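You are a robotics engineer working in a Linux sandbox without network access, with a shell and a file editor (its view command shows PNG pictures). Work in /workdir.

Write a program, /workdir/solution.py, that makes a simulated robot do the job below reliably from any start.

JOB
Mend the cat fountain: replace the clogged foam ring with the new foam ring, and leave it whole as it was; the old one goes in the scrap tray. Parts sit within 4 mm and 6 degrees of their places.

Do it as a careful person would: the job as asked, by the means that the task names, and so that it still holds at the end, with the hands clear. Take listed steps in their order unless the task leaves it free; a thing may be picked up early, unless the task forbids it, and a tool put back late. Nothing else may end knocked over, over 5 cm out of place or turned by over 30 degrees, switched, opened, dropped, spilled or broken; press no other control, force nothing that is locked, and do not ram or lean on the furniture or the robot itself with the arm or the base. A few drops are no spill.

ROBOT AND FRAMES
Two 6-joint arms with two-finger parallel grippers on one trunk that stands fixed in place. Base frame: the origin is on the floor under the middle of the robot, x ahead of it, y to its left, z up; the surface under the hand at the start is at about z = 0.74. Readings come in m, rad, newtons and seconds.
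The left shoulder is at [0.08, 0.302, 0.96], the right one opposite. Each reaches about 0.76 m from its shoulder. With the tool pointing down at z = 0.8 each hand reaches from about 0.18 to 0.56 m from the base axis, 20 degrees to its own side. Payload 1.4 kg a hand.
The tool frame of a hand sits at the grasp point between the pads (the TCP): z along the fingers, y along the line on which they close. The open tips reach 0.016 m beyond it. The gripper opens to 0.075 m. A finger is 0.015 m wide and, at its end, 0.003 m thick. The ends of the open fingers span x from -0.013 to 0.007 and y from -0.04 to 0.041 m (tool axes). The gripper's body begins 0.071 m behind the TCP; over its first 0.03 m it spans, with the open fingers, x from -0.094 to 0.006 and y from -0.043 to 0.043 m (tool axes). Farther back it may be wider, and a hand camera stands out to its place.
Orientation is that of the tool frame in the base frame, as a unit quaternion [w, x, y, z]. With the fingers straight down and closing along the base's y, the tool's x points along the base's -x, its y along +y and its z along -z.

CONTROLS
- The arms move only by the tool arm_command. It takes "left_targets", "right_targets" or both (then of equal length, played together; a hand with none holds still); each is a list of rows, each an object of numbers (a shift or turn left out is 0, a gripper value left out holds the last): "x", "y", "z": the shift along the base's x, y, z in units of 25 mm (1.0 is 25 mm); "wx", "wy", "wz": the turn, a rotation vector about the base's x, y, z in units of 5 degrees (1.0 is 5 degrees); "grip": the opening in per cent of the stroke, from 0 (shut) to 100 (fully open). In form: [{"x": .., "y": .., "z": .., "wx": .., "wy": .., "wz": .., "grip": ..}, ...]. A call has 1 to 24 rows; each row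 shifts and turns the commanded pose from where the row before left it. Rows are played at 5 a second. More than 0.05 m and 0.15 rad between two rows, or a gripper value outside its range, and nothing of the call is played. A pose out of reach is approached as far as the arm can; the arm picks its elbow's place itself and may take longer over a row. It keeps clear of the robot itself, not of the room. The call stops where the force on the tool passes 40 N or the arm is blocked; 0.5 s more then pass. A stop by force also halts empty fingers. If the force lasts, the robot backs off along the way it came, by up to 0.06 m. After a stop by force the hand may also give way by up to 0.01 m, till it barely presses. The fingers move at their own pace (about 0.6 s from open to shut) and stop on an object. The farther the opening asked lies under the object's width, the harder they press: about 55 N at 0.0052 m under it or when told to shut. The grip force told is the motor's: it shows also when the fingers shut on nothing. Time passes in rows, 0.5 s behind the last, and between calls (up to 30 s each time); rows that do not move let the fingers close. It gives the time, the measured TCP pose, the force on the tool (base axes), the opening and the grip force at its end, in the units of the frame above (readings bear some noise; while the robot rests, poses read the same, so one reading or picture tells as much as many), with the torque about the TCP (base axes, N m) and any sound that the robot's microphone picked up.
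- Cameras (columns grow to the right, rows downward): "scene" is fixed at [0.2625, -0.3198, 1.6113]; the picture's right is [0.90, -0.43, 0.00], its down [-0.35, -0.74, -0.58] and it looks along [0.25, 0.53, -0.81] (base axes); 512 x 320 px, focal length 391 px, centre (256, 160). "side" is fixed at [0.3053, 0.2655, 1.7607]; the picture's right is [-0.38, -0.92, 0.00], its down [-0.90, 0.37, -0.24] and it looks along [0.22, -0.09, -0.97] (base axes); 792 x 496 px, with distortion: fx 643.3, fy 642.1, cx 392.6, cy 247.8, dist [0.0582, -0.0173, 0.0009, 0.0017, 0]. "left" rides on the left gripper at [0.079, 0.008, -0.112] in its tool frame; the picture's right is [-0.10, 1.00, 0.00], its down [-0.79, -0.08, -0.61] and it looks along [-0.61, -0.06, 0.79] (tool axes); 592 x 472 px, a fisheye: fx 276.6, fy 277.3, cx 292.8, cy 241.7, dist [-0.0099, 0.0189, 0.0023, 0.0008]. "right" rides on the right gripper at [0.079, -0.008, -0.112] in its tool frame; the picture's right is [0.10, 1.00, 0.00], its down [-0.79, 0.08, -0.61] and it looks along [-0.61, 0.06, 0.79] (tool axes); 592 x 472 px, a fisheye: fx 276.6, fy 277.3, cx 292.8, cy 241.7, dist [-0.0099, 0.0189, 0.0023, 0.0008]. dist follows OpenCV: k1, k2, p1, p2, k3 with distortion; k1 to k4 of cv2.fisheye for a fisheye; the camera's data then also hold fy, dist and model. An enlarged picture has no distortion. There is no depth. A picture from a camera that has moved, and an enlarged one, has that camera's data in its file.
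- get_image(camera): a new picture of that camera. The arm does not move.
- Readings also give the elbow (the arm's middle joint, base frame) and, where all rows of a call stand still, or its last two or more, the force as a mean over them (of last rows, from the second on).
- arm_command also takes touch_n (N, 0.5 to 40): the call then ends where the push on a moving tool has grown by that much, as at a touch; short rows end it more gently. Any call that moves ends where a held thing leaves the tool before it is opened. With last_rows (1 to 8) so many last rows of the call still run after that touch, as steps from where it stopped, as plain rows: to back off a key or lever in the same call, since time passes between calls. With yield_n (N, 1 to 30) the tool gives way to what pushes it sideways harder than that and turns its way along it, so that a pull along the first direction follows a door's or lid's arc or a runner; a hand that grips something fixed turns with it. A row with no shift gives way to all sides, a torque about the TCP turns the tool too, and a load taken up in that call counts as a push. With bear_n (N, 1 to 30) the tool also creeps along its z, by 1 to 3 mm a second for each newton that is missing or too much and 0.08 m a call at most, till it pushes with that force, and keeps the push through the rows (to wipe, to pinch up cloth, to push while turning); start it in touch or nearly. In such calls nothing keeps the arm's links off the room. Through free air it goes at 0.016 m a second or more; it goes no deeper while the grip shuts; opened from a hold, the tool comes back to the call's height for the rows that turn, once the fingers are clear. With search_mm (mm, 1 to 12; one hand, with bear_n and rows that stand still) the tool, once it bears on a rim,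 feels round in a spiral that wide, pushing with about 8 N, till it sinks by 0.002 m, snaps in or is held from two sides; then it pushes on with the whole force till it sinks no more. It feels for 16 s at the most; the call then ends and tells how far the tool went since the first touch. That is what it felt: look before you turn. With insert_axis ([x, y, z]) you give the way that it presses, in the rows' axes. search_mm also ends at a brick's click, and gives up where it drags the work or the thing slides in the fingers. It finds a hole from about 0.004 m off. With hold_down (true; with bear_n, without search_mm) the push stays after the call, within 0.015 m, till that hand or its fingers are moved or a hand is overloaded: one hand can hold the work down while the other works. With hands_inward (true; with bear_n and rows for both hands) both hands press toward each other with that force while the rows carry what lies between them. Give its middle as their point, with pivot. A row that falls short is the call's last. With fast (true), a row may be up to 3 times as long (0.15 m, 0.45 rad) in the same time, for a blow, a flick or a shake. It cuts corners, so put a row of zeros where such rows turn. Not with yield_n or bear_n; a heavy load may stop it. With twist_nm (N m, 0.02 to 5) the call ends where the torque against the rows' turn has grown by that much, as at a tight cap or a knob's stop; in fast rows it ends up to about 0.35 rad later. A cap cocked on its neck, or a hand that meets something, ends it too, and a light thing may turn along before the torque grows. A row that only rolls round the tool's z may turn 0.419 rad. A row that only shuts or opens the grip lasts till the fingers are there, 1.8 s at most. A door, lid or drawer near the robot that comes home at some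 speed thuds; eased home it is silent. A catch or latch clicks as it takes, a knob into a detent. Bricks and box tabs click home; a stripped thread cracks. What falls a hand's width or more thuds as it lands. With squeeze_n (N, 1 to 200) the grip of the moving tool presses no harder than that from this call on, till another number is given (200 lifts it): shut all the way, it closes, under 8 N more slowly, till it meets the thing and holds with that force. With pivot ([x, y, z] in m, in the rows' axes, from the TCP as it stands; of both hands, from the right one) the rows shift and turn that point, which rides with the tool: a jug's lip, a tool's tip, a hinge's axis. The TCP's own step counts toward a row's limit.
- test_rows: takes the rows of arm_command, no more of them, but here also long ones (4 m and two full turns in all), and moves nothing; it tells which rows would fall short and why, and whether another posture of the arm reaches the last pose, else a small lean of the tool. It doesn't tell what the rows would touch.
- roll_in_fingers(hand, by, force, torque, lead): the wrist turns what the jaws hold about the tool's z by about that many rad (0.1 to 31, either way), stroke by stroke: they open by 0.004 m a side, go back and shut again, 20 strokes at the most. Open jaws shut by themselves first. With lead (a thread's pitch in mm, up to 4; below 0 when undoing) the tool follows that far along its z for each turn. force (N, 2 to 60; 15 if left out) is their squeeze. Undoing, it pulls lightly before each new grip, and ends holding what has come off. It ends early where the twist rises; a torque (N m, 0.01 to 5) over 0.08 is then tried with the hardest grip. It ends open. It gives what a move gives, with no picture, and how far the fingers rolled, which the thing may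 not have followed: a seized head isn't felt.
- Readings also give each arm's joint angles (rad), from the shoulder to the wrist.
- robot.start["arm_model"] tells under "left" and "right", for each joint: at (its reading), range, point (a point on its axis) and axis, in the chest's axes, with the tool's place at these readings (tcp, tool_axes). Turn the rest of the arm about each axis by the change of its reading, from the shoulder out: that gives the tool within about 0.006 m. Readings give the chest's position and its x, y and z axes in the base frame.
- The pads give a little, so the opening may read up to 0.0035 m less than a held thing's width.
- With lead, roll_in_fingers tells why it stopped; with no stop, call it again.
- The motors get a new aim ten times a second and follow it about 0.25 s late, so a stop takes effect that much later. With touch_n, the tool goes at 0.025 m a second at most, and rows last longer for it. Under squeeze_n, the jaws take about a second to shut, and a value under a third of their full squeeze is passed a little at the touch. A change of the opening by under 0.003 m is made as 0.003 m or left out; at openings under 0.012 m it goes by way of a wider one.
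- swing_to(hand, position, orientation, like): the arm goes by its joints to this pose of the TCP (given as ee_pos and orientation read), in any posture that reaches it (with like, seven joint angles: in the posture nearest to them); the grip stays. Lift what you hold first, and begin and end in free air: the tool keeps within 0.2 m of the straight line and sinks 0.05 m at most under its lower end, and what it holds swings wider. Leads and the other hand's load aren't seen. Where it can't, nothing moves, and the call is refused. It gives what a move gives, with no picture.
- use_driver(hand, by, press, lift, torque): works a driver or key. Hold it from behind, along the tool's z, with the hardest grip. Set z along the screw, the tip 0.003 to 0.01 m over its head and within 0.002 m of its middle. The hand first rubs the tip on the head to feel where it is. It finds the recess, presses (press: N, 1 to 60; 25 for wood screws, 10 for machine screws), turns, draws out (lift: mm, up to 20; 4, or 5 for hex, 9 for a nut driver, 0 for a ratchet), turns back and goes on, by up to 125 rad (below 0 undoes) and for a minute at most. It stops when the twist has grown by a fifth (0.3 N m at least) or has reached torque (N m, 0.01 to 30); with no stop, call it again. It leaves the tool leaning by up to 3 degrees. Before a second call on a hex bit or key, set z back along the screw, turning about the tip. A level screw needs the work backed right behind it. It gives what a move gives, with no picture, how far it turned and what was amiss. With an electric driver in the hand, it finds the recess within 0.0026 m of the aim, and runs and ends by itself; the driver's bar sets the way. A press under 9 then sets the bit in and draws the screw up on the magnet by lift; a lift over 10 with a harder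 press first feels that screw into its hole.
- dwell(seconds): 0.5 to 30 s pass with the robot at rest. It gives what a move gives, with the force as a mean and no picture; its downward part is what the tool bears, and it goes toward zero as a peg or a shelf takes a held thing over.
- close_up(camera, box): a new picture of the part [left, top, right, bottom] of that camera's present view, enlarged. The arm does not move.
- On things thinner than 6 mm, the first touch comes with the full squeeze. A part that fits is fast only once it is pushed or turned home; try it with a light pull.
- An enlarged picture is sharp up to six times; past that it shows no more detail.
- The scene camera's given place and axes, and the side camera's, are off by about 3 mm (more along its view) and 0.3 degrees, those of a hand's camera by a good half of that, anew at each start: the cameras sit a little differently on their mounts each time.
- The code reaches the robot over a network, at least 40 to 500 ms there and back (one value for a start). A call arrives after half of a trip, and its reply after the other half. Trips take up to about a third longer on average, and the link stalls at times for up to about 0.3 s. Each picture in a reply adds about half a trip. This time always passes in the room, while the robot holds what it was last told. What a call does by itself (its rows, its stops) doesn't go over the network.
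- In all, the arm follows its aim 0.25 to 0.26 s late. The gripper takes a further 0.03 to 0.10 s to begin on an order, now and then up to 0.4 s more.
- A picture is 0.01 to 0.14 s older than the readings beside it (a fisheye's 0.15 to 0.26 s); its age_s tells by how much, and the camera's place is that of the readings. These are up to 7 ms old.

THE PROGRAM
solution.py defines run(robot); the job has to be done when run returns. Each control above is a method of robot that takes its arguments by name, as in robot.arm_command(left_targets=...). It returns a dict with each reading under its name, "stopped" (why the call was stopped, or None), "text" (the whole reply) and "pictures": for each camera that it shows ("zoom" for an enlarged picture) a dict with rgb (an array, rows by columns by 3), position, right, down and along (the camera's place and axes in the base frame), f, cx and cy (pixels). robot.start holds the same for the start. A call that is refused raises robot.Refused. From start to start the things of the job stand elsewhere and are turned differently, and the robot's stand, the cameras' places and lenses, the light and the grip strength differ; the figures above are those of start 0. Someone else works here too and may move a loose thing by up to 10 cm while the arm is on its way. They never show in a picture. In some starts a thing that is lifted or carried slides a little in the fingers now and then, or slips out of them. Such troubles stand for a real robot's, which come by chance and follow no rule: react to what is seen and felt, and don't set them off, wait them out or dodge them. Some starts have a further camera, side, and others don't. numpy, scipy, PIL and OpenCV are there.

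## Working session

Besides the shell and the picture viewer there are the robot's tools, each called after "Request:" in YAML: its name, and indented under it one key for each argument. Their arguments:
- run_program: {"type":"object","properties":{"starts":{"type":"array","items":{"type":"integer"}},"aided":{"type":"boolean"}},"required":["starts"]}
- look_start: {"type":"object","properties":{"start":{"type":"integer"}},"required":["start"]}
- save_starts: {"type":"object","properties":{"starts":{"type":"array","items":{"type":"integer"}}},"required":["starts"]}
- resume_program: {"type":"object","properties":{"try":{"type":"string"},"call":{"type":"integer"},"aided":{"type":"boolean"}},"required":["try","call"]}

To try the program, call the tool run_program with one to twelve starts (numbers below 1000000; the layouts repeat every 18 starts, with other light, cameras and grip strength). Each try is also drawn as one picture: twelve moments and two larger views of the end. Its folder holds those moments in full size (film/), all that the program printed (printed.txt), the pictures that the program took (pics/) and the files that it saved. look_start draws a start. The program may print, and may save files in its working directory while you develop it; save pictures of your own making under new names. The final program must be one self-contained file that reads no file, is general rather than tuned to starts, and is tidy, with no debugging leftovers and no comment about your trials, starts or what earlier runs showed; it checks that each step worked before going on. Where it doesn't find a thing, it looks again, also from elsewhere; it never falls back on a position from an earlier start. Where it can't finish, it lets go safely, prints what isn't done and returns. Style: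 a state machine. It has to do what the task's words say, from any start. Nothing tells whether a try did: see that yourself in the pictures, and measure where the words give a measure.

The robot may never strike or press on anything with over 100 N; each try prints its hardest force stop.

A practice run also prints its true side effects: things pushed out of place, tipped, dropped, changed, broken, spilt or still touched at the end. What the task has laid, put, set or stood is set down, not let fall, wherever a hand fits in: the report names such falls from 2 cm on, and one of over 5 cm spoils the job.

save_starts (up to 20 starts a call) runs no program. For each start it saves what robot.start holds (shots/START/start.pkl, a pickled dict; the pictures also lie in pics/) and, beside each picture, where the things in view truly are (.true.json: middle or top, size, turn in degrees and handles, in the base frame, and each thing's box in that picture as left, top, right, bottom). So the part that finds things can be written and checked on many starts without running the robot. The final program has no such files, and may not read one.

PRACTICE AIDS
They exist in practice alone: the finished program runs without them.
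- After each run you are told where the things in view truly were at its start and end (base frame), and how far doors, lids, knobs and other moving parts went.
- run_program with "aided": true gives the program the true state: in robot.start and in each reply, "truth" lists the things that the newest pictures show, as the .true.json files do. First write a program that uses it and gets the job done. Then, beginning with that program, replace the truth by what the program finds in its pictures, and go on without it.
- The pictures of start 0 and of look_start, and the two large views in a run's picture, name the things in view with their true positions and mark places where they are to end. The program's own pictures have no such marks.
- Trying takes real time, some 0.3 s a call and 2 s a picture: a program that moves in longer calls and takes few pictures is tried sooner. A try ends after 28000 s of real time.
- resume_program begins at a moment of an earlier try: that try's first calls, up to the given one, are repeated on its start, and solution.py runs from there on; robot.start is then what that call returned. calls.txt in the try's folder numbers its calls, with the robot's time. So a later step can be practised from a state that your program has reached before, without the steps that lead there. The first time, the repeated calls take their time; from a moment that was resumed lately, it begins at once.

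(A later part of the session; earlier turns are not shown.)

```bash
cd /workdir && cat src/a_geom.py src/b_parts.py
```

```text
"""Replace the cat fountain's clogged foam ring.

The daisy, the top and the filter are lifted off the riser tube and parked on the bench, the old
ring goes into the scrap tray, and the new ring, the filter, the top and the daisy go back on.
All parts are round, so each is located by fitting its circular edges in a hand camera's picture.
The same fits calibrate the arm, whose readings are off by some degrees at each joint.
"""
import re
from contextlib import suppress
from copy import copy
from dataclasses import dataclass
from enum import Enum
from functools import cache, cached_property
from itertools import chain, islice

import cv2
import numpy as np
from scipy.spatial import cKDTree
from scipy.spatial.transform import Rotation

UP = np.array([0.0, 0.0, 1.0])


# ---------------------------------------------------------------- geometry

def lengths(vectors):
    return np.sqrt(np.einsum('...i,...i', vectors, vectors))


def unit(v):
    v = np.asarray(v, float)
    return v / np.maximum(lengths(v), 1e-12)[..., None]


def norm(v):
    return float(np.linalg.norm(v))


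def turn(rotvec):
    return cv2.Rodrigues(np.array(rotvec, float))[0]


def rotvec(matrix):
    return Rotation.from_matrix(matrix).as_rotvec()


def angle_between(a, b):
    return float(np.arctan2(norm(np.cross(a, b)), np.dot(a, b)))


def align(a, b):
    """The smallest rotation that takes direction a to direction b."""
    return turn(unit(np.cross(a, b)) * angle_between(a, b))


def wrap(angle, period=2 * np.pi):
    return (angle + period / 2) % period - period / 2


def frame(rotation=np.eye(3), position=(0, 0, 0)):
    pose = np.eye(4)
    pose[:3, :3], pose[:3, 3] = rotation, position
    return pose


def inverse(pose):
    return frame(pose[:3, :3].T, -pose[:3, :3].T @ pose[:3, 3])


def carry(pose, points):
    return np.asarray(points) @ pose[:3, :3].T + pose[:3, 3]


def shifted(pose, shift):
    return frame(position=shift) @ pose


def difference(first, last):
    """The shift and the rotation vector that lead from one pose to another."""
    return last[:3, 3] - first[:3, 3], rotvec(last[:3, :3] @ first[:3, :3].T)


def about(point, rotation):
    """A rotation about a point."""
    return frame(rotation, point - rotation @ point)


def attitude(heading, lean):
    """Tool axes with the fingers down, leant forward by lean, and the camera facing heading."""
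    return turn(heading * UP) @ turn([0, -lean, 0]) @ np.diag([-1.0, 1.0, -1.0])


def heading_of(pose):
    return float(np.arctan2(-pose[0, 1], pose[1, 1]))


def lean_of(pose):
    return float(np.arctan2(pose[:3, 2] @ ahead(heading_of(pose)), -pose[2, 2]))


def bearing(v):
    return float(np.arctan2(v[1], v[0]))


def ahead(heading):
    return np.array([np.cos(heading), np.sin(heading), 0.0])


def upright(position, yaw=0.0):
    return frame(turn(yaw * UP), position)


def yaw_of(pose):
    return bearing(align(pose[:3, 2], UP) @ pose[:3, 0])


def tilt_of(pose):
    return angle_between(pose[:3, 2], UP)


def tilts(angles, spacing):
    """Rotations that lay the vertical every way, by each of these angles."""
    return [turn(tilt * way) for tilt in angles
            for way in circle(1, 0, max(1, round(2 * np.pi * np.sin(tilt) / spacing)))]


def circle(radius, height, count):
    a = np.arange(count) * 2 * np.pi / count
    return np.c_[radius * np.cos(a), radius * np.sin(a), np.full(count, height)]


# ---------------------------------------------------------------- the things of the job

RIM_STEP = 0.0005


@dataclass(frozen=True, eq=False)
class Rim:
    """An upright edge that is no circle: points along it, RIM_STEP apart, and their outward normals."""
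    points: np.ndarray
    outward: np.ndarray
    foot: float
    top: float


def petal_rim(count, distance, radius, foot, top):
    angles = np.arange(-1, 1, RIM_STEP / radius)
    ways = circle(1, 0, count)
    outward = np.vstack([np.outer(np.cos(angles), way) + np.outer(np.sin(angles), np.cross(UP, way)) for way in ways])
    return Rim(np.repeat(distance * ways, len(angles), axis=0) + radius * outward, outward, foot, top)


def box_rim(size, corner, top):
    core = np.r_[size / 2 - corner, 0]
    rays = circle(1, 0, int(2 * size.sum() / RIM_STEP))
    points = rays * norm(size) / 2
    for _ in range(20):
        outward = unit(points - points.clip(-core, core))
        edge = points.clip(-core, core) + corner * outward
        points = rays * lengths(edge)[:, None]
    return Rim(edge, outward, 0, top)


@dataclass(frozen=True, eq=False)
class Shape:
    """A thing round an upright axis; all heights count from its foot."""
    circles: tuple = ()  # sharp edges: (radius, height)
    walls: tuple = ()  # cylinders that show an outline: (radius, foot, top)
    solids: tuple = ()  # what blocks the view: (inner radius, outer radius, foot, top)
    rim: Rim = None

    @cached_property
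    def radius(self):
        return max(s[1] for s in self.solids) if self.solids else lengths(self.rim.points).max()

    @cached_property
    def height(self):
        return max(s[3] for s in self.solids) if self.solids else self.rim.top

    @property
    def middle(self):
        return self.height / 2 * UP

    def heights(self, pose):
        """The heights of its lowest and its highest point."""
        found = [pose[2, 3] + z * pose[2, 2] + side * outer * np.sin(tilt_of(pose))
                 for _, outer, foot, top in self.solids for z in (foot, top) for side in (1, -1)]
        return min(found), max(found)

    def resting(self, rotation, place):
        """The pose in which it is turned like this and rests on a place."""
        return frame(rotation, place - np.r_[(rotation @ self.middle)[:2], self.heights(frame(rotation))[0]])


def stack(*layers):
    """One shape out of (shape, height of its foot) pairs."""
    return Shape(tuple((r, z + h) for s, h in layers for r, z in s.circles),
                 tuple((r, a + h, b + h) for s, h in layers for r, a, b in s.walls),
                 tuple((i, o, a + h, b + h) for s, h in layers for i, o, a, b in s.solids))


@dataclass(frozen=True, eq=False)
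class Thing:
    name: str
    shape: Shape
    colour: str
    symmetry: float  # the turn after which it looks the same


@dataclass(frozen=True, eq=False)
class Part(Thing):
    seat: float  # the height of its foot in the whole fountain
    entry: float  # the height of its foot where it meets the tube or the pump
    play: float  # how far off centre it may be there
    hold: float  # how far over its foot it is gripped
    depth: float  # how far beyond the TCP the pads meet it
    width: float
    squeeze: float
    rests: tuple = (0,)  # the tilts at which it can lie on the bare bench
    soft: bool = False  # off the pump, the fingers close to its width only, so that it stays round

    @property
    def pads(self):
        """Where the pads meet it, in the tool frame."""
        return np.array([-0.003, 0, self.depth])

    @property
    def small(self):
        """Whether all of it fits between the fingers."""
        return 2 * self.shape.radius < FULL_OPENING

    def toppled(self, pose):
        """The pose in which it comes to rest if it is let go on the bench in this one."""
        tilt = tilt_of(pose)
        fall = min(self.rests, key=lambda rest: abs(rest - tilt)) - tilt
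        place = np.r_[carry(pose, self.shape.middle)[:2], self.shape.heights(pose)[0]]
        return self.shape.resting(turn(fall * unit(np.cross(UP, pose[:3, 2]))) @ pose[:3, :3], place)


EIGHTH = np.pi / 4
FULL_OPENING = 0.075
TUBE_TOP = 0.0985
BOWL = Shape(circles=((0.078, 0.0032), (0.085, 0.0603), (0.0807, 0.0618), (0.0734, 0.0094), (0.02, 0.0065),
                      (0.02, 0.0333), (0.0048, TUBE_TOP)),
             walls=((0.02, 0.0065, 0.0333), (0.006, 0.036, 0.097)),
             solids=((0, 0.077, 0.003, 0.006), (0.075, 0.078, 0.003, 0.03), (0.077, 0.081, 0.03, 0.055),
                     (0.0807, 0.085, 0.055, 0.0603), (0, 0.02, 0.006, 0.0333), (0, 0.006, 0, TUBE_TOP)))
RING_SHAPE = Shape(circles=((0.029, 0), (0.029, 0.028), (0.022, 0.028), (0.021, 0.027)), walls=((0.029, 0, 0.028),),
                   solids=((0.0215, 0.029, 0, 0.028),))
RING_OVER = about(RING_SHAPE.middle, turn([np.pi, 0, 0]))  # after this turn a ring looks the same
FILTER_SHAPE = Shape(circles=((0.058, 0), (0.058, 0.008), (0.0538, 0.0092), (0.017, 0.0092), (0.014, 0.0092),
                              (0.014, 0.022), (0.0064, 0.022)),
                     walls=((0.014, 0.009, 0.022),), solids=((0, 0.058, 0, 0.008), (0, 0.014, 0, 0.022)))
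TOP_SHAPE = Shape(circles=((0.086, 0.0006), (0.086, 0.0091), (0.0818, 0.0091), (0.0818, 0.003), (0.016, 0.0033),
                           (0.016, 0.0183), (0.0066, 0.0198)),
                  walls=((0.016, 0.0033, 0.0183),),
                  solids=((0, 0.086, 0.0006, 0.003), (0.0818, 0.086, 0.0006, 0.0091), (0, 0.016, 0, 0.0183),
                          (0, 0.0146, 0, 0.0198)))
DAISY_SHAPE = Shape(circles=((0.011, 0), (0.0075, 0), (0.0108, 0.029)), walls=((0.011, 0, 0.02),),
                    solids=((0, 0.011, 0, 0.02), (0, 0.026, 0.0215, 0.028)),
                    rim=petal_rim(8, 0.018, 0.009, 0.0203, 0.0285))

TRAY_SIZE, TRAY_FLOOR = np.array([0.11, 0.13]), 0.004

FOUNTAIN = Thing('fountain', BOWL, 'grey', 2 * np.pi)
TRAY = Thing('scrap tray', Shape(rim=box_rim(TRAY_SIZE, 0.01, 0.025)), 'red', np.pi)
OLD_RING = Part('clogged ring', RING_SHAPE, 'dark', np.pi / 18, seat=0.006, entry=0.036, play=0.004,
                hold=0.023, depth=0.01, width=0.0548, squeeze=8, rests=(0, np.pi / 2), soft=True)
NEW_RING = Part('new ring', RING_SHAPE, 'yellow', np.pi / 18, seat=0.006, entry=0.036, play=0.004,
                hold=0.023, depth=0.01, width=0.0548, squeeze=8, rests=(0, np.pi / 2), soft=True)
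FILTER = Part('filter', FILTER_SHAPE, 'grey', np.pi / 3, seat=0.036, entry=TUBE_TOP, play=0.0016,
              hold=0.0202, depth=0.01, width=0.027, squeeze=40)
TOP = Part('top', TOP_SHAPE, 'grey', np.pi / 18, seat=0.062, entry=TUBE_TOP, play=0.0016,
           hold=0.0147, depth=0.01, width=0.0325, squeeze=50)
DAISY = Part('daisy', DAISY_SHAPE, 'grey', EIGHTH, seat=0.082, entry=TUBE_TOP, play=0.0016,
             hold=0.0245, depth=0.005, width=0.055, squeeze=15, rests=(0, 0.94, 2.95, np.pi))
AS_FOUND = (OLD_RING, FILTER, TOP, DAISY)
MENDED = (NEW_RING, FILTER, TOP, DAISY)

FINGERTIP = np.array([0, 0, 0.016])
HAND_BALLS = np.array(  # x, y, z in the tool frame, and radius: fingers, body, wrist and camera
    [[x, side * y, z, r] for side in (1, -1) for x, y, z, r in (
        (-1, 40, 8, 8), (-8, 44, -15, 15), (-16, 48, -42, 22), (-22, 38, -85, 34), (-66, 20, -92, 30))]
    + [[-44, 0, -150, 42], [-44, 0, -220, 50], [38, 0, -115, 20], [79, 0, -112, 27]]) / 1000
FINGER_OUTLINE = (
    np.array([[6, 41.5, 9], [6, 43.1, 0], [6, 44.8, -10], [6, 46.4, -15], [6, 48.6, -20], [6, 52.7, -30],
              [6, 56.8, -40]]) / 1000,
    np.array([[-8, 37.5, 12], [-13.9, 37.5, 4], [-17.3, 37.5, 0], [-24.1, 37.5, -10], [-29.1, 37.5, -20],
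              [-35.6, 37.5, -30]]) / 1000)
FINGER_CORNERS = np.array([[x, side * y, z] for side in (1, -1) for z in np.arange(16, -61, -6)
                           for x in (6, max(0.65 * z - 17, -45)) for y in (37.5, max(43 - 0.34 * z, 41))]) / 1000
```

```bash
cd /workdir && cat src/g_plan.py
```

```text
# ---------------------------------------------------------------- planning

LEANS = np.radians([20, 12, 28, 35, 42, 49])
SWINGS = np.radians([0, 15, -15, 30, -30, 50, -50, 70, -70, 90, -90])
LEAST_LEAN = np.radians(-25)
MOST_ASKEW = np.radians(92)  # a part that is let go with more tilt falls on its head
HOVER = 0.04  # of the TCP over a thing's top
SPARE, LEAST_SPARE = 0.02, 0.002  # the reach that is kept in hand
TRUNK = ((0.155, 0.845), (0.11, 1.0))  # the robot's own steps: how far ahead they end, and their heights
TRUNK_SIDE = 0.45
MARGINS = (0.008, 0.002)  # the gap that the hand keeps to other things, and the least that will do


def grasp_of(part, heading, lean):
    """The tool's pose in a part's own frame, for gripping it."""
    axes = attitude(heading, lean)
    return frame(axes, part.hold * UP - axes @ part.pads)


@cache
def all_grasps(part):
    leans = np.arange(-180, 180, 10) if part.small else np.arange(-20, 41, 10)
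    return np.array([grasp_of(part, heading, lean)
                     for heading in np.radians(np.arange(0, 360, 10)) for lean in np.radians(leans)])


def stretched(tool):
    return angle_between(tool[:3, 2], -UP) > max(LEANS) - 0.05


def askew(grasp):
    """The tilt that a part keeps if it is gripped like this and turned upright as far as the hand can."""
    return lean_of(grasp) - np.clip(lean_of(grasp), LEAST_LEAN, max(LEANS) + 0.02)


def rise_at(part, base):
    """How far a part is lifted to come free of what it stands in or on."""
    return TUBE_TOP + 0.02 - part.seat if base is FOUNTAIN else 0.05


@dataclass
class Route:
    """How a part is gripped and where it is put: in the fountain, in the tray or (base None) on the bench."""
    arm: Arm
    grasp: np.ndarray
    goal: np.ndarray
    base: Thing = None
    rough: bool = False  # the part is gripped anyhow, only to bring it to a handier place


class Planner:
    """Chooses hand poses, paths and parking spots that are within reach and clear of everything."""

    def __init__(self, scene, left, right):
        self.scene, self.left, self.right = scene, left, right
        self.margin = MARGINS[0]
        self.bad_spots = []  # no part is parked on these: (centre, radius, height)

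    def clearance(self, tool, but=(), load=None):
        """The gap (m) that the hand, and the part it carries, leave to the robot and the things."""
        scene = self.scene
        centres, radii = carry(tool, HAND_BALLS[:, :3]), HAND_BALLS[:, 3]
        gaps = [(centres[:, 2] - scene.bench - radii)[radii > 0.018]]
        if load:
            rim = carry(tool @ load.grip, circle(load.part.shape.radius, 0, 12))
            centres, radii = np.vstack([centres, rim, rim.mean(0)]), np.r_[radii, np.zeros(13)]
        things = [(lengths((centres - c)[:, :2]) - r, h) for c, r, h in scene.cylinders(but)]
        if scene.map:
            things.append((cell_value(scene.map.gap, centres), UNKNOWN_HEIGHT))
        things += [(np.maximum(centres[:, 0] - front, abs(centres[:, 1]) - TRUNK_SIDE), top - scene.bench)
                   for front, top in TRUNK]
        for aside, height in things:
            gaps.append(np.hypot(aside.clip(0), (centres[:, 2] - scene.bench - height).clip(0)) - radii)
        return min(gap.min() for gap in gaps)

    def path(self, start, goal):
        """Waypoints that lead to the goal over everything in the way."""
        for level in min(start[2, 3], goal[2, 3]) + np.arange(0, 0.2, 0.015):
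            first, last = (shifted(pose, max(level - pose[2, 3], 0) * UP) for pose in (start, goal))
            shift, spin = difference(first, last)
            between = (frame(turn(t * spin) @ first[:3, :3], first[:3, 3] + t * shift) for t in np.linspace(0, 1, 20))
            if all(self.clearance(pose, load=self.scene.hold) > 0.025 for pose in between):
                break
        return first, last, goal

    def nearest_arm(self, place):
        return min((self.left, self.right), key=lambda arm: norm(place - arm.shoulder))

    def workable(self, arm, tool, but, rise):
        """Whether the hand has room at a pose and can come down to it from rise (m) above."""
        spare = LEAST_SPARE if stretched(tool) and arm is self.nearest_arm(tool[:3, 3]) else SPARE
        return (self.clearance(tool, but) > self.margin and arm.reaches(tool, spare)
                and arm.reaches(shifted(tool, rise * UP), spare * 0.6))

    def placing(self, arm, part, grasp, place, base=None, but=()):
        """A pose in which a part that is gripped like this can stand at a place, or None."""
        for heading in arm.heading_to(place) + SWINGS:
            rotation = turn(heading * UP) @ turn([0, askew(grasp), 0]) @ turn(-heading_of(grasp) * UP)
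            pose = part.shape.resting(rotation, place)
            if self.workable(arm, pose @ grasp, (part, base, *but), rise_at(part, base)):
                return pose
        return None

    def ending(self, arm, part, grasp, but=()):
        """A route that takes a part straight to its end, or None."""
        if abs(askew(grasp)) > 0.1 or part is not OLD_RING and arm is not self.left:
            return None
        if part is OLD_RING:
            base, place = TRAY, self.tray_spot(arm, stretched(grasp))
        else:
            base, place = FOUNTAIN, self.scene.place(FOUNTAIN) + part.seat * UP
        goal = self.placing(arm, part, grasp, place, base, but)
        return None if goal is None else Route(arm, grasp, goal, base)

    def tray_spot(self, arm, far):
        """Where the ring is to stand in the tray: in the middle, or at the near side if the tray is far."""
        tray = self.scene.pose(TRAY)
        way = tray[:3, :3].T @ ahead(arm.heading_to(tray[:3, 3]))
        short = np.min((TRAY_SIZE / 2 - RING_SHAPE.radius - 0.011) / (abs(way[:2]) + 1e-6))
        return carry(tray, TRAY_FLOOR * UP - far * short * way)

    def grasps(self, part):
        """Ways to grip a part where it is, as (arm, grasp); the hubs' flats lie between the daisy's petals."""
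        pose, base = self.scene.pose(part), FOUNTAIN if part in self.scene.stack else None
        for lean in LEANS:
            for arm in (self.left,) if base else (self.left, self.right):
                radial = arm.heading_to(pose[:3, 3]) - self.scene.yaw[part]
                flats = sorted(wrap(EIGHTH / 2 - radial, EIGHTH) + EIGHTH * np.arange(-1, 2), key=abs)
                for swing in (*flats[:2] * (part.shape is not RING_SHAPE), *SWINGS):
                    grasp = grasp_of(part, radial + swing, lean)
                    if self.workable(arm, pose @ grasp, (part, base), rise_at(part, base)):
                        yield arm, grasp
                        break

    def rescues(self, part):
        """Ways to grip a lying part, as (arm, grasp); a ring counts as lying whichever way up offers some."""
        lying = self.scene.lying
        if part.shape is RING_SHAPE and not any(self.cross_grasps(part, lying[part])):
            lying[part] = lying[part] @ RING_OVER
        return islice(self.cross_grasps(part, lying[part]), 8)

    def cross_grasps(self, part, pose):
        """Ways to grip a part across a level diameter and to turn it well towards upright; the best first."""
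        tools = pose @ all_grasps(part)
        grasps = [grasp for grasp in all_grasps(part)[(abs(tools[:, 2, 1]) < 0.2) & (tools[:, 2, 2] < -0.64)]
                  if abs(askew(grasp)) < np.clip(tilt_of(pose) - 0.6, 0.01, MOST_ASKEW)]
        grasps.sort(key=lambda g: 5 * abs(askew(g)) + abs(lean_of(g) - 0.35) + 3 * abs((pose @ g)[2, 1])
                    + abs(lean_of(pose @ g) - 0.35) / 2)
        return ((arm, grasp) for grasp in grasps for arm in (self.left, self.right)
                if self.gets_at(arm, pose @ grasp, part, pose))

    def gets_at(self, arm, tool, part, pose):
        """Whether the hand can get to a part that lies in a pose, on the bench or on, against or in something."""
        beds = self.scene.near(carry(pose, part.shape.middle), part.shape.radius)
        return self.fits_in(tool) and self.workable(arm, tool, (part, *beds), 0.05)

    def fits_in(self, tool):
        """Whether the hand is clear of the fountain's walls, also inside the bowl."""
        body = HAND_BALLS[HAND_BALLS[:, 2] < -0.07]
        points = carry(tool, np.vstack([FINGER_CORNERS, body[:, :3]])) - self.scene.place(FOUNTAIN)
        off, radii = lengths(points[:, :2]), np.r_[np.full(len(FINGER_CORNERS), self.margin / 2), body[:, 3]]
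        return all(np.all(np.hypot(np.maximum(off - outer, inner - off).clip(0), (points[:, 2] - top).clip(0)) > radii)
                   for inner, outer, _, top in self.scene.shape(FOUNTAIN).solids)

    def fetching(self, part):
        """A rough route that brings a small lying part to where a proper grip can get at it."""
        pose = self.scene.lying[part]
        aim = min(carry(pose, [part.shape.middle, part.hold * UP]), key=lambda point: point[2])
        choices = ((arm, attitude(arm.heading_to(aim) + swing, lean))
                   for lean in (*LEANS, 0) for arm in (self.left, self.right) for swing in SWINGS)
        tools = ((arm, frame(axes, aim - axes @ part.pads)) for arm, axes in choices)
        for arm, tool in islice(((arm, tool) for arm, tool in tools if self.gets_at(arm, tool, part, pose)), 3):
            grasp = inverse(pose) @ tool
            for place in islice(self.spots(part, [], 0.06), 12):
                for swing in arm.heading_to(place) - heading_of(tool) + SWINGS:
                    goal = part.shape.resting(turn(swing * UP) @ pose[:3, :3], place)
                    if self.workable(arm, goal @ grasp, [part], 0.05) and self.can_be_righted(part, goal):
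                        return Route(arm, grasp, goal, rough=True)
        raise Trouble(f'no way was found to fetch the {part.name}')

    def can_be_righted(self, part, pose):
        """Whether a part that is let go in a pose comes to stand, or lies so that it can be taken further."""
        rest = part.toppled(pose)
        sides = [rest, rest @ RING_OVER] if part.shape is RING_SHAPE else [rest]
        return any(tilt_of(side) < 0.1 or any(self.cross_grasps(part, side)) for side in sides)

    def viewpoints(self, place, swing):
        """Up to two arms and poses for a close look at a place: from in front, and from aside."""
        for swings, nearest in (((0,), 0), ((swing, -swing, swing / 2, -swing / 2), 0.04)):
            choices = ((arm, arm.heading_to(place) + each, back) for back in np.arange(nearest, 0.3, 0.04)
                       for arm in (self.left, self.right) for each in swings)
            for arm, heading, back in choices:
                pose = frame(attitude(heading, 0.2 + 2 * back), place + 0.13 * UP - back * ahead(heading))
                if self.clearance(pose) > 0.02 and arm.reaches(pose, LEAST_SPARE):
                    yield arm, pose
                    break

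    def route(self, part, park, grasps):
        """A route with one of these grasps: to the part's end, or to a spot if it must wait or can't get there."""
        spare = []
        for arm, grasp in grasps:
            route = None if park else self.ending(arm, part, grasp)
            if route:
                return route
            spare.append((arm, grasp))
            if park:
                break
        for arm, grasp in chain(spare, grasps):
            route = self.parking(arm, part, grasp)
            if route:
                return route
        raise Trouble(f'no way was found to move the {part.name}')

    def next_move(self, part):
        """The part to take, and its route: this part if the hand has room there, or else one that is in the way."""
        scene, middle = self.scene, carry(self.scene.pose(part), part.shape.middle)
        beds = scene.near(middle, part.shape.radius) if part in scene.lying else ()
        others = [other for other in scene.near(middle, 0.085) if isinstance(other, Part) and other not in (part, *beds)]
        others.sort(key=lambda other: norm(scene.place(other) - middle) - other.shape.radius)
        for self.margin in MARGINS:
            with suppress(Trouble):
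                grasps = self.rescues(part) if part in scene.lying else self.grasps(part)
                return part, self.route(part, not scene.wanted(part), grasps)
            if part in scene.lying and part.small:
                with suppress(Trouble):
                    return part, self.fetching(part)
            self.bad_spots.append((middle, 0.08, 0))
            for other in others:
                with suppress(Trouble):
                    return other, self.route(other, other is not OLD_RING, self.grasps(other))
        raise Trouble(f'no way was found to move the {part.name}')

    def spots(self, part, taken, elbow_room):
        """Free places for a part, the handiest first; elbow_room (m) is how much more room is worth having."""
        scene = self.scene
        room = scene.map.room - 0.01
        for centre, radius, _ in scene.cylinders([part]) + taken + self.bad_spots:
            room = np.minimum(room, lengths(CELLS - centre[:2]) - radius - 0.015)
        spare = room - max(part.shape.radius, 0.04)
        goal = scene.place(TRAY if part is OLD_RING else FOUNTAIN)[:2]
        reach = np.min([lengths(CELLS - arm.shoulder[:2]) for arm in (self.left, self.right)], axis=0)
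        cost = lengths(CELLS - goal) + abs(reach - 0.42) - 4 * spare.clip(None, elbow_room)
        cost[(spare < 0) | (reach > 0.62)] = np.inf
        for _ in range(40):
            cell = np.unravel_index(cost.argmin(), cost.shape)
            if np.isinf(cost[cell]):
                return
            yield np.r_[CELLS[cell], scene.bench]
            cost[disc(CELLS[cell], 0.03)] = np.inf

    def parking(self, arm, part, grasp):
        """A route to a spot from which a part can go on to its end later; room is left for larger parts."""
        gone = MENDED if part is OLD_RING else ()

        @cache
        def can_end(hand, each, lean):
            return bool(self.ending(hand, each, grasp_of(each, 0, lean), gone))

        def goes_on(each, goal):
            return self.can_be_righted(each, goal) and any(
                can_end(hand, each, lean) and self.placing(hand, each, grasp_of(each, 0, lean), goal[:3, 3], but=gone) is not None
                for lean in LEANS for hand in (self.left, self.right))

        taken = []
        for each in (*(other for other in (TOP, FILTER) if other in self.scene.stack and other is not part), part):
            goals = (self.placing(arm, each, grasp, place)
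                     for place in self.spots(each, taken, 0.06 if askew(grasp) else 0.025))
            goal = next((goal for goal in goals if goal is not None and goes_on(each, goal)), None)
            if goal is None:
                return None
            taken.append((goal[:3, 3], max(each.shape.radius, 0.04), each.shape.height))
        return Route(arm, grasp, goal)

    def fitting_yaw(self, hold, home):
        """The yaw to give a held part in the fountain: the one it had, or one that looks the same."""
        arm, part = hold.arm, hold.part
        place = self.scene.place(FOUNTAIN) + part.seat * UP
        radial = yaw_of(hold.pose) + wrap(arm.heading_to(place) - heading_of(arm.pose))
        home = radial if home is None else radial + wrap(home - radial)
        alike = sorted(home + part.symmetry * np.arange(-18, 19), key=lambda yaw: abs(yaw - radial))
        for yaw in [home] * (abs(home - radial) < 1) + alike[:9]:
            if self.workable(arm, hold.tool_for(upright(place, yaw)), [FOUNTAIN], rise_at(part, FOUNTAIN)):
                return yaw
        raise Trouble(f'the {part.name} cannot be brought over the fountain')

    def pressing_lean(self):
        """The least lean at which the hand reaches the daisy's top."""
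        top = self.scene.place(FOUNTAIN) + 0.15 * UP
        heading = self.left.heading_to(top)
        return next((lean for lean in sorted(LEANS) if self.left.reaches(frame(attitude(heading, lean), top), SPARE)),
                    max(LEANS))

    def prying_axes(self):
        """The hand's heading and axes for spreading its fingers between the top and the daisy."""
        place = self.scene.place(FOUNTAIN)
        for heading in self.left.heading_to(place) + np.radians([0, 20, -20, 40, -40, 60, -60, 80, -80]):
            for roll in (1, -1):
                axes = attitude(heading, np.radians(66)) @ turn(roll * np.pi / 2 * UP)
                poses = [frame(axes, place - back * ahead(heading) + up * UP) for back, up in ((0.04, 0.09), (0.1, 0.115))]
                if all(self.workable(self.left, pose, [FOUNTAIN], 0.04) for pose in poses):
                    return heading, axes
        raise Trouble('the hand finds no room beside the daisy')
```

```bash
cd /workdir && cat src/h_job.py
```

```text
# ---------------------------------------------------------------- the job

MISHAPS, STEPS = 15, 150  # after so many troubles, or states, the job is given up
LOOKOUT_HEIGHT = 0.26
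LOOKOUTS = (('left', 0.27, (60, 25, -10, -45)), ('right', 0.27, (-45, -10, 25, 55)), ('left', 0.38, (-30, 5, 40, 75)))


class State(Enum):
    SURVEY = 'survey'
    LOOSEN = 'loosen'
    TAKE = 'take'
    PARK = 'park'
    SCRAP = 'scrap'
    FIT = 'fit'
    PRESS = 'press'
    CHECK = 'check'
    RECOVER = 'recover'
    SEARCH = 'search'
    GIVE_UP = 'give_up'
    DONE = 'done'


class Job:
    """The state machine. Each state's method checks its own result and gives the next state."""

    def __init__(self, robot):
        self.link = Link(robot)
        self.left, self.right = Arm(self.link, 'left'), Arm(self.link, 'right')
        self.scene = Scene([self.left, self.right])
        self.planner = Planner(self.scene, self.left, self.right)
        self.busy = self.right  # the arm that is out over the bench
        self.home_yaw, self.troubles, self.route = {}, [], None

    @property
    def latched(self):
        """Whether the daisy's push fit holds: it pops as it lets go, and snaps as it goes home."""
        return self.link.sounds.rfind('snap') >= self.link.sounds.rfind('pop')

    def run(self):
        state, steps = State.SURVEY, 0
        while state is not State.DONE:
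            steps += 1
            if len(self.troubles) >= MISHAPS or steps > STEPS:
                state = State.GIVE_UP
            try:
                state = getattr(self, state.value)()
            except Trouble as trouble:
                self.troubles.append(trouble)
                state = State.RECOVER

    def next_part(self):
        """The part to move next, if any."""
        scene, stack = self.scene, self.scene.stack
        if scene.lying:
            return next(iter(scene.lying))
        if tuple(stack) != MENDED[:len(stack)]:
            return stack[-1]
        if len(stack) < len(MENDED):
            return MENDED[len(stack)]
        return None if scene.scrapped else OLD_RING

    def next_state(self):
        scene, part = self.scene, self.next_part()
        if scene.missing:
            return State.SEARCH if scene.map else State.SURVEY
        if scene.hold:
            return {FOUNTAIN: State.FIT, TRAY: State.SCRAP, None: State.PARK}[self.route.base]
        if tuple(scene.stack) == MENDED and not self.latched:
            return State.PRESS
        if part is None:
            return State.CHECK
        return State.LOOSEN if part is DAISY and self.latched else State.TAKE

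    # ---- motions that several states share

    def travel(self, arm, goal):
        if self.busy not in (None, arm):
            self.withdraw()
        self.busy = arm
        arm.move(*self.planner.path(arm.pose, goal))

    def withdraw(self):
        arm = self.busy
        if arm:
            rest = frame(attitude(0, 0.5), [0.22, np.sign(arm.shoulder[1]) * 0.36, self.scene.bench + LOOKOUT_HEIGHT])
            arm.move(*self.planner.path(arm.pose, rest))
            self.busy = None

    def hover(self, arm, thing, axes, above=HOVER):
        """Bring the hand over a thing on the bench and look at it."""
        top = self.scene.place(thing) + self.scene.shape(thing).height * UP
        self.travel(arm, frame(axes, top + above * UP))
        return self.scene.observe(arm, thing)

    def hover_over_fountain(self, above):
        heading = self.left.heading_to(self.scene.place(FOUNTAIN))
        return self.hover(self.left, FOUNTAIN, attitude(heading, np.radians(25)), above)

    def rise_over(self, arm, height):
        """Lift the TCP to the hovering height over a thing that is so high."""
        arm.lift(self.scene.bench + height + HOVER - arm.pose[2, 3], 0.02)

    def release(self, opening=FULL_OPENING):
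        hold = self.scene.hold
        hold.arm.grip(opening)
        self.scene.hold = None
        self.scene.yaw[hold.part] = yaw_of(hold.pose)
        self.scene.calibration.set_place(hold.part, hold.pose[:3, 3], 0.01)
        self.scene.put(hold.part, self.scene.missing)

    def look_in_hand(self):
        if not self.route.rough:
            self.scene.look_in_hand()

    def set_down(self, goal):
        """Stand the held part in a pose, from just above it."""
        hold = self.scene.hold
        hold.arm.settle(hold.tool_for(shifted(goal, 0.04 * UP)), 0.003, 4)
        if hold.arm.lower(hold.tool_for(shifted(goal, -0.005 * UP)), 0.007, play=0.004) > (0.025 if self.route.rough else 0.012):
            raise Trouble(f'something is in the way of the {hold.part.name}')

    def look_round(self, rows):
        """Take wide pictures from one row of lookouts after another; gives all shots and fixed views so far."""
        scene = self.scene
        shots, fixed = [self.left.shoot(), self.right.shoot()], []
        for side, reach, headings in rows:
            arm = scene.hold.arm if scene.hold else getattr(self, side)
            for number, heading in enumerate(np.radians(headings)):
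                place = np.r_[arm.shoulder[:2], scene.bench + LOOKOUT_HEIGHT] + reach * ahead(heading)
                self.travel(arm, frame(attitude(heading, reach - 0.17), place))
                shots.append(arm.shoot())
                if number in (0, len(headings) - 1):
                    fixed += [View(self.link.call('get_image', camera=name)['pictures'][name])
                              for name in ('scene', 'side') if name in self.link.robot.start['pictures']]
            yield shots, fixed

    def track_down(self, part, shots, fixed):
        """Look closely at the places where a lost part may lie. Gives whether it was found."""
        scene, best = self.scene, Fit(None)
        for place, reach, depth in scene.likely_places(part, [shot.view for shot in shots] + fixed):
            views, fits = [], []
            for arm, pose in self.planner.viewpoints(place, 0.9 * (-1) ** len(self.troubles)):
                self.travel(arm, pose)
                views.append(scene.view_for(arm, part, place, reach))
                fits += scene.hunt(views[-1], part, place, reach, depth)[:4]
                if not fits and depth < 0.02:
                    break
            best = max([best] + [confirmed(views, part.shape, fit.pose) for fit in fits], key=lambda fit: fit.score)
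            if best.score > SURE_FIT:
                break
        if best.score > FAINT_FIT:
            scene.found_at(part, best.pose)
        return part not in scene.missing

    # ---- the states

    def survey(self):
        scene = self.scene
        for shots, fixed in self.look_round(LOOKOUTS):
            if all([scene.find(thing, shots, fixed) for thing in list(scene.missing)]):
                scene.map = BenchMap([shot.view for shot in shots] + fixed, scene.bench, scene.cylinders())
                return self.next_state()
        raise Missing(scene.missing[0])

    def loosen(self):
        """Pop the daisy's push fit by spreading the fingers under it, as a pull would lift the whole fountain."""
        scene, arm = self.scene, self.left
        for above in (0.09, 0.05):
            self.hover_over_fountain(above)
        if not self.home_yaw:
            scene.seated(arm, DAISY)
            self.home_yaw = dict.fromkeys((FILTER, TOP, DAISY), scene.yaw[DAISY])
            scene.yaw.update(self.home_yaw)
        heading, axes = self.planner.prying_axes()
        forward = ahead(heading)
        arm.move(frame(axes, scene.place(FOUNTAIN) - 0.08 * forward + 0.15 * UP))
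        arm.grip(0, squeeze_n=200)
        arm.settle(frame(axes, scene.place(FOUNTAIN) - 0.075 * forward + 0.105 * UP), 0.002)
        tips = scene.observe(arm, FOUNTAIN) - 0.0245 * forward + DAISY.seat * UP
        try:
            arm.settle(frame(axes, tips - axes @ FINGERTIP), 0.001)
            for opening in (0.02, 0.026, 0.029, 0.032, 0.035, 0.038, 0.041):
                arm.grip(opening)
                if not self.latched:
                    break
        finally:
            arm.grip(0)
            back = shifted(arm.pose, -0.06 * axes[:, 2])
            arm.move(back, shifted(back, 0.04 * UP))
        if self.latched:
            raise Trouble('the daisy did not come loose')
        return self.next_state()

    def take(self):
        scene = self.scene
        part, self.route = self.planner.next_move(self.next_part())
        seated, lying = part in scene.stack, part in scene.lying
        arm, grasp = self.route.arm, self.route.grasp
        arm.grip(FULL_OPENING)
        tool = scene.pose(part) @ grasp
        top = max(part.shape.heights(scene.pose(part))[1],
                  *(scene.bench + scene.shape(thing).height for thing in scene.near(tool[:3, 3], 0)), 0)
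        self.travel(arm, shifted(tool, (top + HOVER - tool[2, 3]) * UP))
        if seated and part is DAISY:
            scene.seated(arm, DAISY)
        arm.settle(shifted(scene.sight(arm, part) @ grasp, (0.035 if lying else 0.025) * UP), 0.002)
        pose = scene.sight(arm, part)
        if arm.lower(pose @ grasp, 0.01) > (0.009 if lying else 0.003):
            raise Trouble(f'the fingers did not get down to the {part.name}')
        arm.settle(shifted(pose @ grasp, max(arm.pose[2, 3] - (pose @ grasp)[2, 3], 0) * lying * UP), 0.0015, 3)
        if part.soft and not (seated or self.route.rough):
            arm.grip(part.width, squeeze_n=200)
        else:
            arm.grip(0, squeeze_n=part.squeeze)
        if arm.opening < 0.005 if self.route.rough else abs(arm.opening - part.width) > 0.005:
            raise Trouble(f'the fingers did not close on the {part.name}')
        scene.hold = Hold(arm, part, inverse(arm.pose) @ pose)
        scene.remove(part)
        free = scene.bench + (TUBE_TOP + 0.018 if FOUNTAIN in scene.near(pose[:3, 3], part.shape.radius) else 0)
        arm.lift(max(free - part.shape.heights(pose)[0], 0.025))
        self.look_in_hand()
        return self.next_state()

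    def park(self):
        scene, goal = self.scene, self.route.goal
        arm, part = scene.hold.arm, scene.hold.part
        self.travel(arm, scene.hold.tool_for(shifted(goal, 0.04 * UP)))
        self.look_in_hand()
        try:
            self.set_down(goal)
        except Trouble:
            self.planner.bad_spots.append((goal[:3, 3], 0, 0))
            raise
        self.release()
        self.rise_over(arm, part.shape.heights(goal)[1] - scene.bench)
        if tilt_of(goal) < 0.1 and not self.route.rough:
            scene.observe(arm, part)
            scene.put(part, scene.standing)
        return self.next_state()

    def scrap(self):
        scene, arm, grasp = self.scene, self.route.arm, self.route.grasp
        self.travel(arm, shifted(self.route.goal @ grasp, 0.05 * UP))
        offset = scene.observe(arm, TRAY) - scene.place(TRAY)
        route = self.planner.ending(arm, OLD_RING, grasp)
        if route is None:
            raise Trouble('the scrap tray is out of reach')
        scene.look_in_hand()
        goal = RING_SHAPE.resting((route.goal @ grasp @ scene.hold.grip)[:3, :3], route.goal[:3, 3] + offset)
        self.set_down(goal)
        self.release(0.067)
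        self.rise_over(arm, RING_SHAPE.height + TRAY_FLOOR)
        if not scene.in_tray(arm, goal):
            raise Missing(OLD_RING)
        scene.remove(OLD_RING)
        scene.scrapped = True
        return self.next_state()

    def fit(self):
        scene, hold = self.scene, self.scene.hold
        arm, part = hold.arm, hold.part
        yaw = self.planner.fitting_yaw(hold, self.home_yaw.get(part))

        def tool_at(height):
            return hold.tool_for(upright(place + height * UP, yaw))

        place = scene.place(FOUNTAIN)
        self.travel(arm, tool_at(TUBE_TOP + 0.02))
        for offset in [np.zeros(3)] * 2 + list(circle(0.0018, 0, 6)):
            for _ in range(4):
                scene.look_in_hand()
                place = scene.observe(arm, FOUNTAIN) + offset
                shift, spin = difference(arm.pose, tool_at(part.entry + 0.005))
                if norm(shift[:2]) < part.play / 2 and abs(shift[2]) < 0.004 and norm(spin) < 0.015:
                    break
                arm.settle(tool_at(part.entry + 0.005), part.play / 2, 5)
            if arm.lower(tool_at(part.entry - 0.008), 0.004, firmness=1.6) < 0.003:
                break
            arm.lift(0.006)
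        else:
            raise Trouble(f'the {part.name} does not go on')
        place = np.r_[hold.pose[:2, 3], place[2]]
        if arm.lower(tool_at(part.seat - 0.002), 0.008) > 0.008:
            raise Trouble(f'the {part.name} sticks on its way down')
        self.release()
        self.rise_over(arm, max(TUBE_TOP, part.seat + part.shape.height))
        scene.put(part, scene.stack)
        if not scene.seated(arm, part):
            raise Missing(part)
        return self.next_state()

    def press(self):
        """Push the daisy home with a fingertip on each side of its spout."""
        scene, arm = self.scene, self.left
        axes = attitude(arm.heading_to(scene.place(FOUNTAIN)), self.planner.pressing_lean())
        arm.grip(0.026)
        place = self.hover(arm, FOUNTAIN, axes)
        arm.settle(frame(axes, place + 0.128 * UP - axes @ FINGERTIP), 0.0015)
        place = scene.observe(arm, FOUNTAIN)
        arm.lower(frame(axes, place + 0.1115 * UP - axes @ FINGERTIP), 0.006)
        joints = arm.joints
        with suppress(Trouble):  # a stop ends the push by itself
            for force in range(0, 40, 2):
                poses = [arm.bent(joints, -newtons * UP) for newtons in (force, force + 1, force + 2)]
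                arm.play([difference(a, b) for a, b in zip(poses, poses[1:])])
                if self.latched:
                    break
            arm.play(rows_between(poses[-1], arm.chain(joints)[0], 0.012))
        self.rise_over(arm, scene.shape(FOUNTAIN).height + 0.015)
        if not self.latched:
            raise Trouble('the daisy did not snap home')
        return self.next_state()

    def check(self):
        self.left.grip(FULL_OPENING)
        self.hover_over_fountain(0.06)
        for part in (TOP, DAISY):
            if not self.scene.seated(self.left, part):
                raise Trouble(f'the {part.name} does not sit right')
        self.withdraw()
        print('The fountain is mended and the clogged ring is in the scrap tray.')
        return State.DONE

    def recover(self):
        """Get the hand up and free, and find out whether it still holds its part."""
        scene, arm, trouble = self.scene, self.busy, self.troubles[-1]
        if isinstance(trouble, Missing):
            scene.put(trouble.thing, scene.missing)
        for part in list(scene.lying):
            scene.put(part, scene.missing)
        if arm is None:
            return self.next_state()
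        if scene.hold and scene.hold.part in scene.missing:
            scene.calibration.set_place(scene.hold.part, scene.hold.pose[:3, 3], 0.1)
            scene.hold = None
        if not scene.hold and arm.opening > 0.004 and arm.reading('gripper_force') > 2:
            arm.grip(FULL_OPENING)
        if scene.hold and abs(arm.opening - scene.hold.part.width) > 0.008:
            raise Missing(scene.hold.part)
        if isinstance(trouble, Stuck):
            self.let_go()
        self.rise_over(arm, TUBE_TOP + 0.01)
        if scene.hold:
            scene.look_in_hand()
        else:
            arm.grip(FULL_OPENING)
        return State.SEARCH if scene.map else State.SURVEY

    def search(self):
        """Find what is missing, first from above its last place, and plan anew for a part that is held."""
        scene = self.scene
        for thing in sorted(scene.missing, key=lambda thing: isinstance(thing, Part)):
            arm = scene.hold.arm if scene.hold else self.busy or self.left
            way = (scene.place(thing) - arm.shoulder)[:2]
            nearby = arm.side, np.clip(norm(way) - 0.08, 0.22, 0.36), np.degrees(bearing(way)) + np.array([-15, 15])
            look = self.track_down if isinstance(thing, Part) else scene.find
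            if not any(look(thing, shots, fixed) for shots, fixed in self.look_round((nearby, *LOOKOUTS))):
                self.troubles.append(Missing(thing))
                return State.GIVE_UP
        if scene.hold:
            arm, part = scene.hold.arm, scene.hold.part
            self.route = self.planner.route(part, not scene.wanted(part), iter([(arm, inverse(scene.hold.grip))]))
        return self.next_state()

    def give_up(self):
        """Set down what is held, clear the hand and tell what is left."""
        scene = self.scene
        for step in (self.put_aside, self.put_aside, self.let_go, self.withdraw):
            with suppress(Trouble):
                step()
        left = [f'fit the {part.name}' for part in MENDED if part not in scene.stack or OLD_RING in scene.stack]
        left += ['press the daisy home'] * (not self.latched) + ['scrap the clogged ring'] * (not scene.scrapped)
        left += [f'set down the {scene.hold.part.name}'] if scene.hold else []
        reason = self.troubles[-1] if self.troubles else 'it took too many steps'
        print(f'Given up, because {reason}. Not done: {", ".join(left) or "the last check"}.')
        return State.DONE

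    def put_aside(self):
        hold = self.scene.hold
        self.route = hold and self.planner.parking(hold.arm, hold.part, inverse(hold.grip))
        if self.route:
            self.park()

    def let_go(self):
        """Lower a held part onto whatever is under it, open the fingers and lift the hand."""
        scene, arm = self.scene, self.busy
        if scene.hold:
            height = scene.hold.part.shape.heights(scene.hold.pose)[0] - scene.bench
            arm.lower(shifted(arm.pose, -height * UP), 0.008, play=0.01)
            self.release()
        if arm:
            arm.grip(FULL_OPENING)
            self.rise_over(arm, TUBE_TOP + 0.01)


def run(robot):
    Job(robot).run()
```

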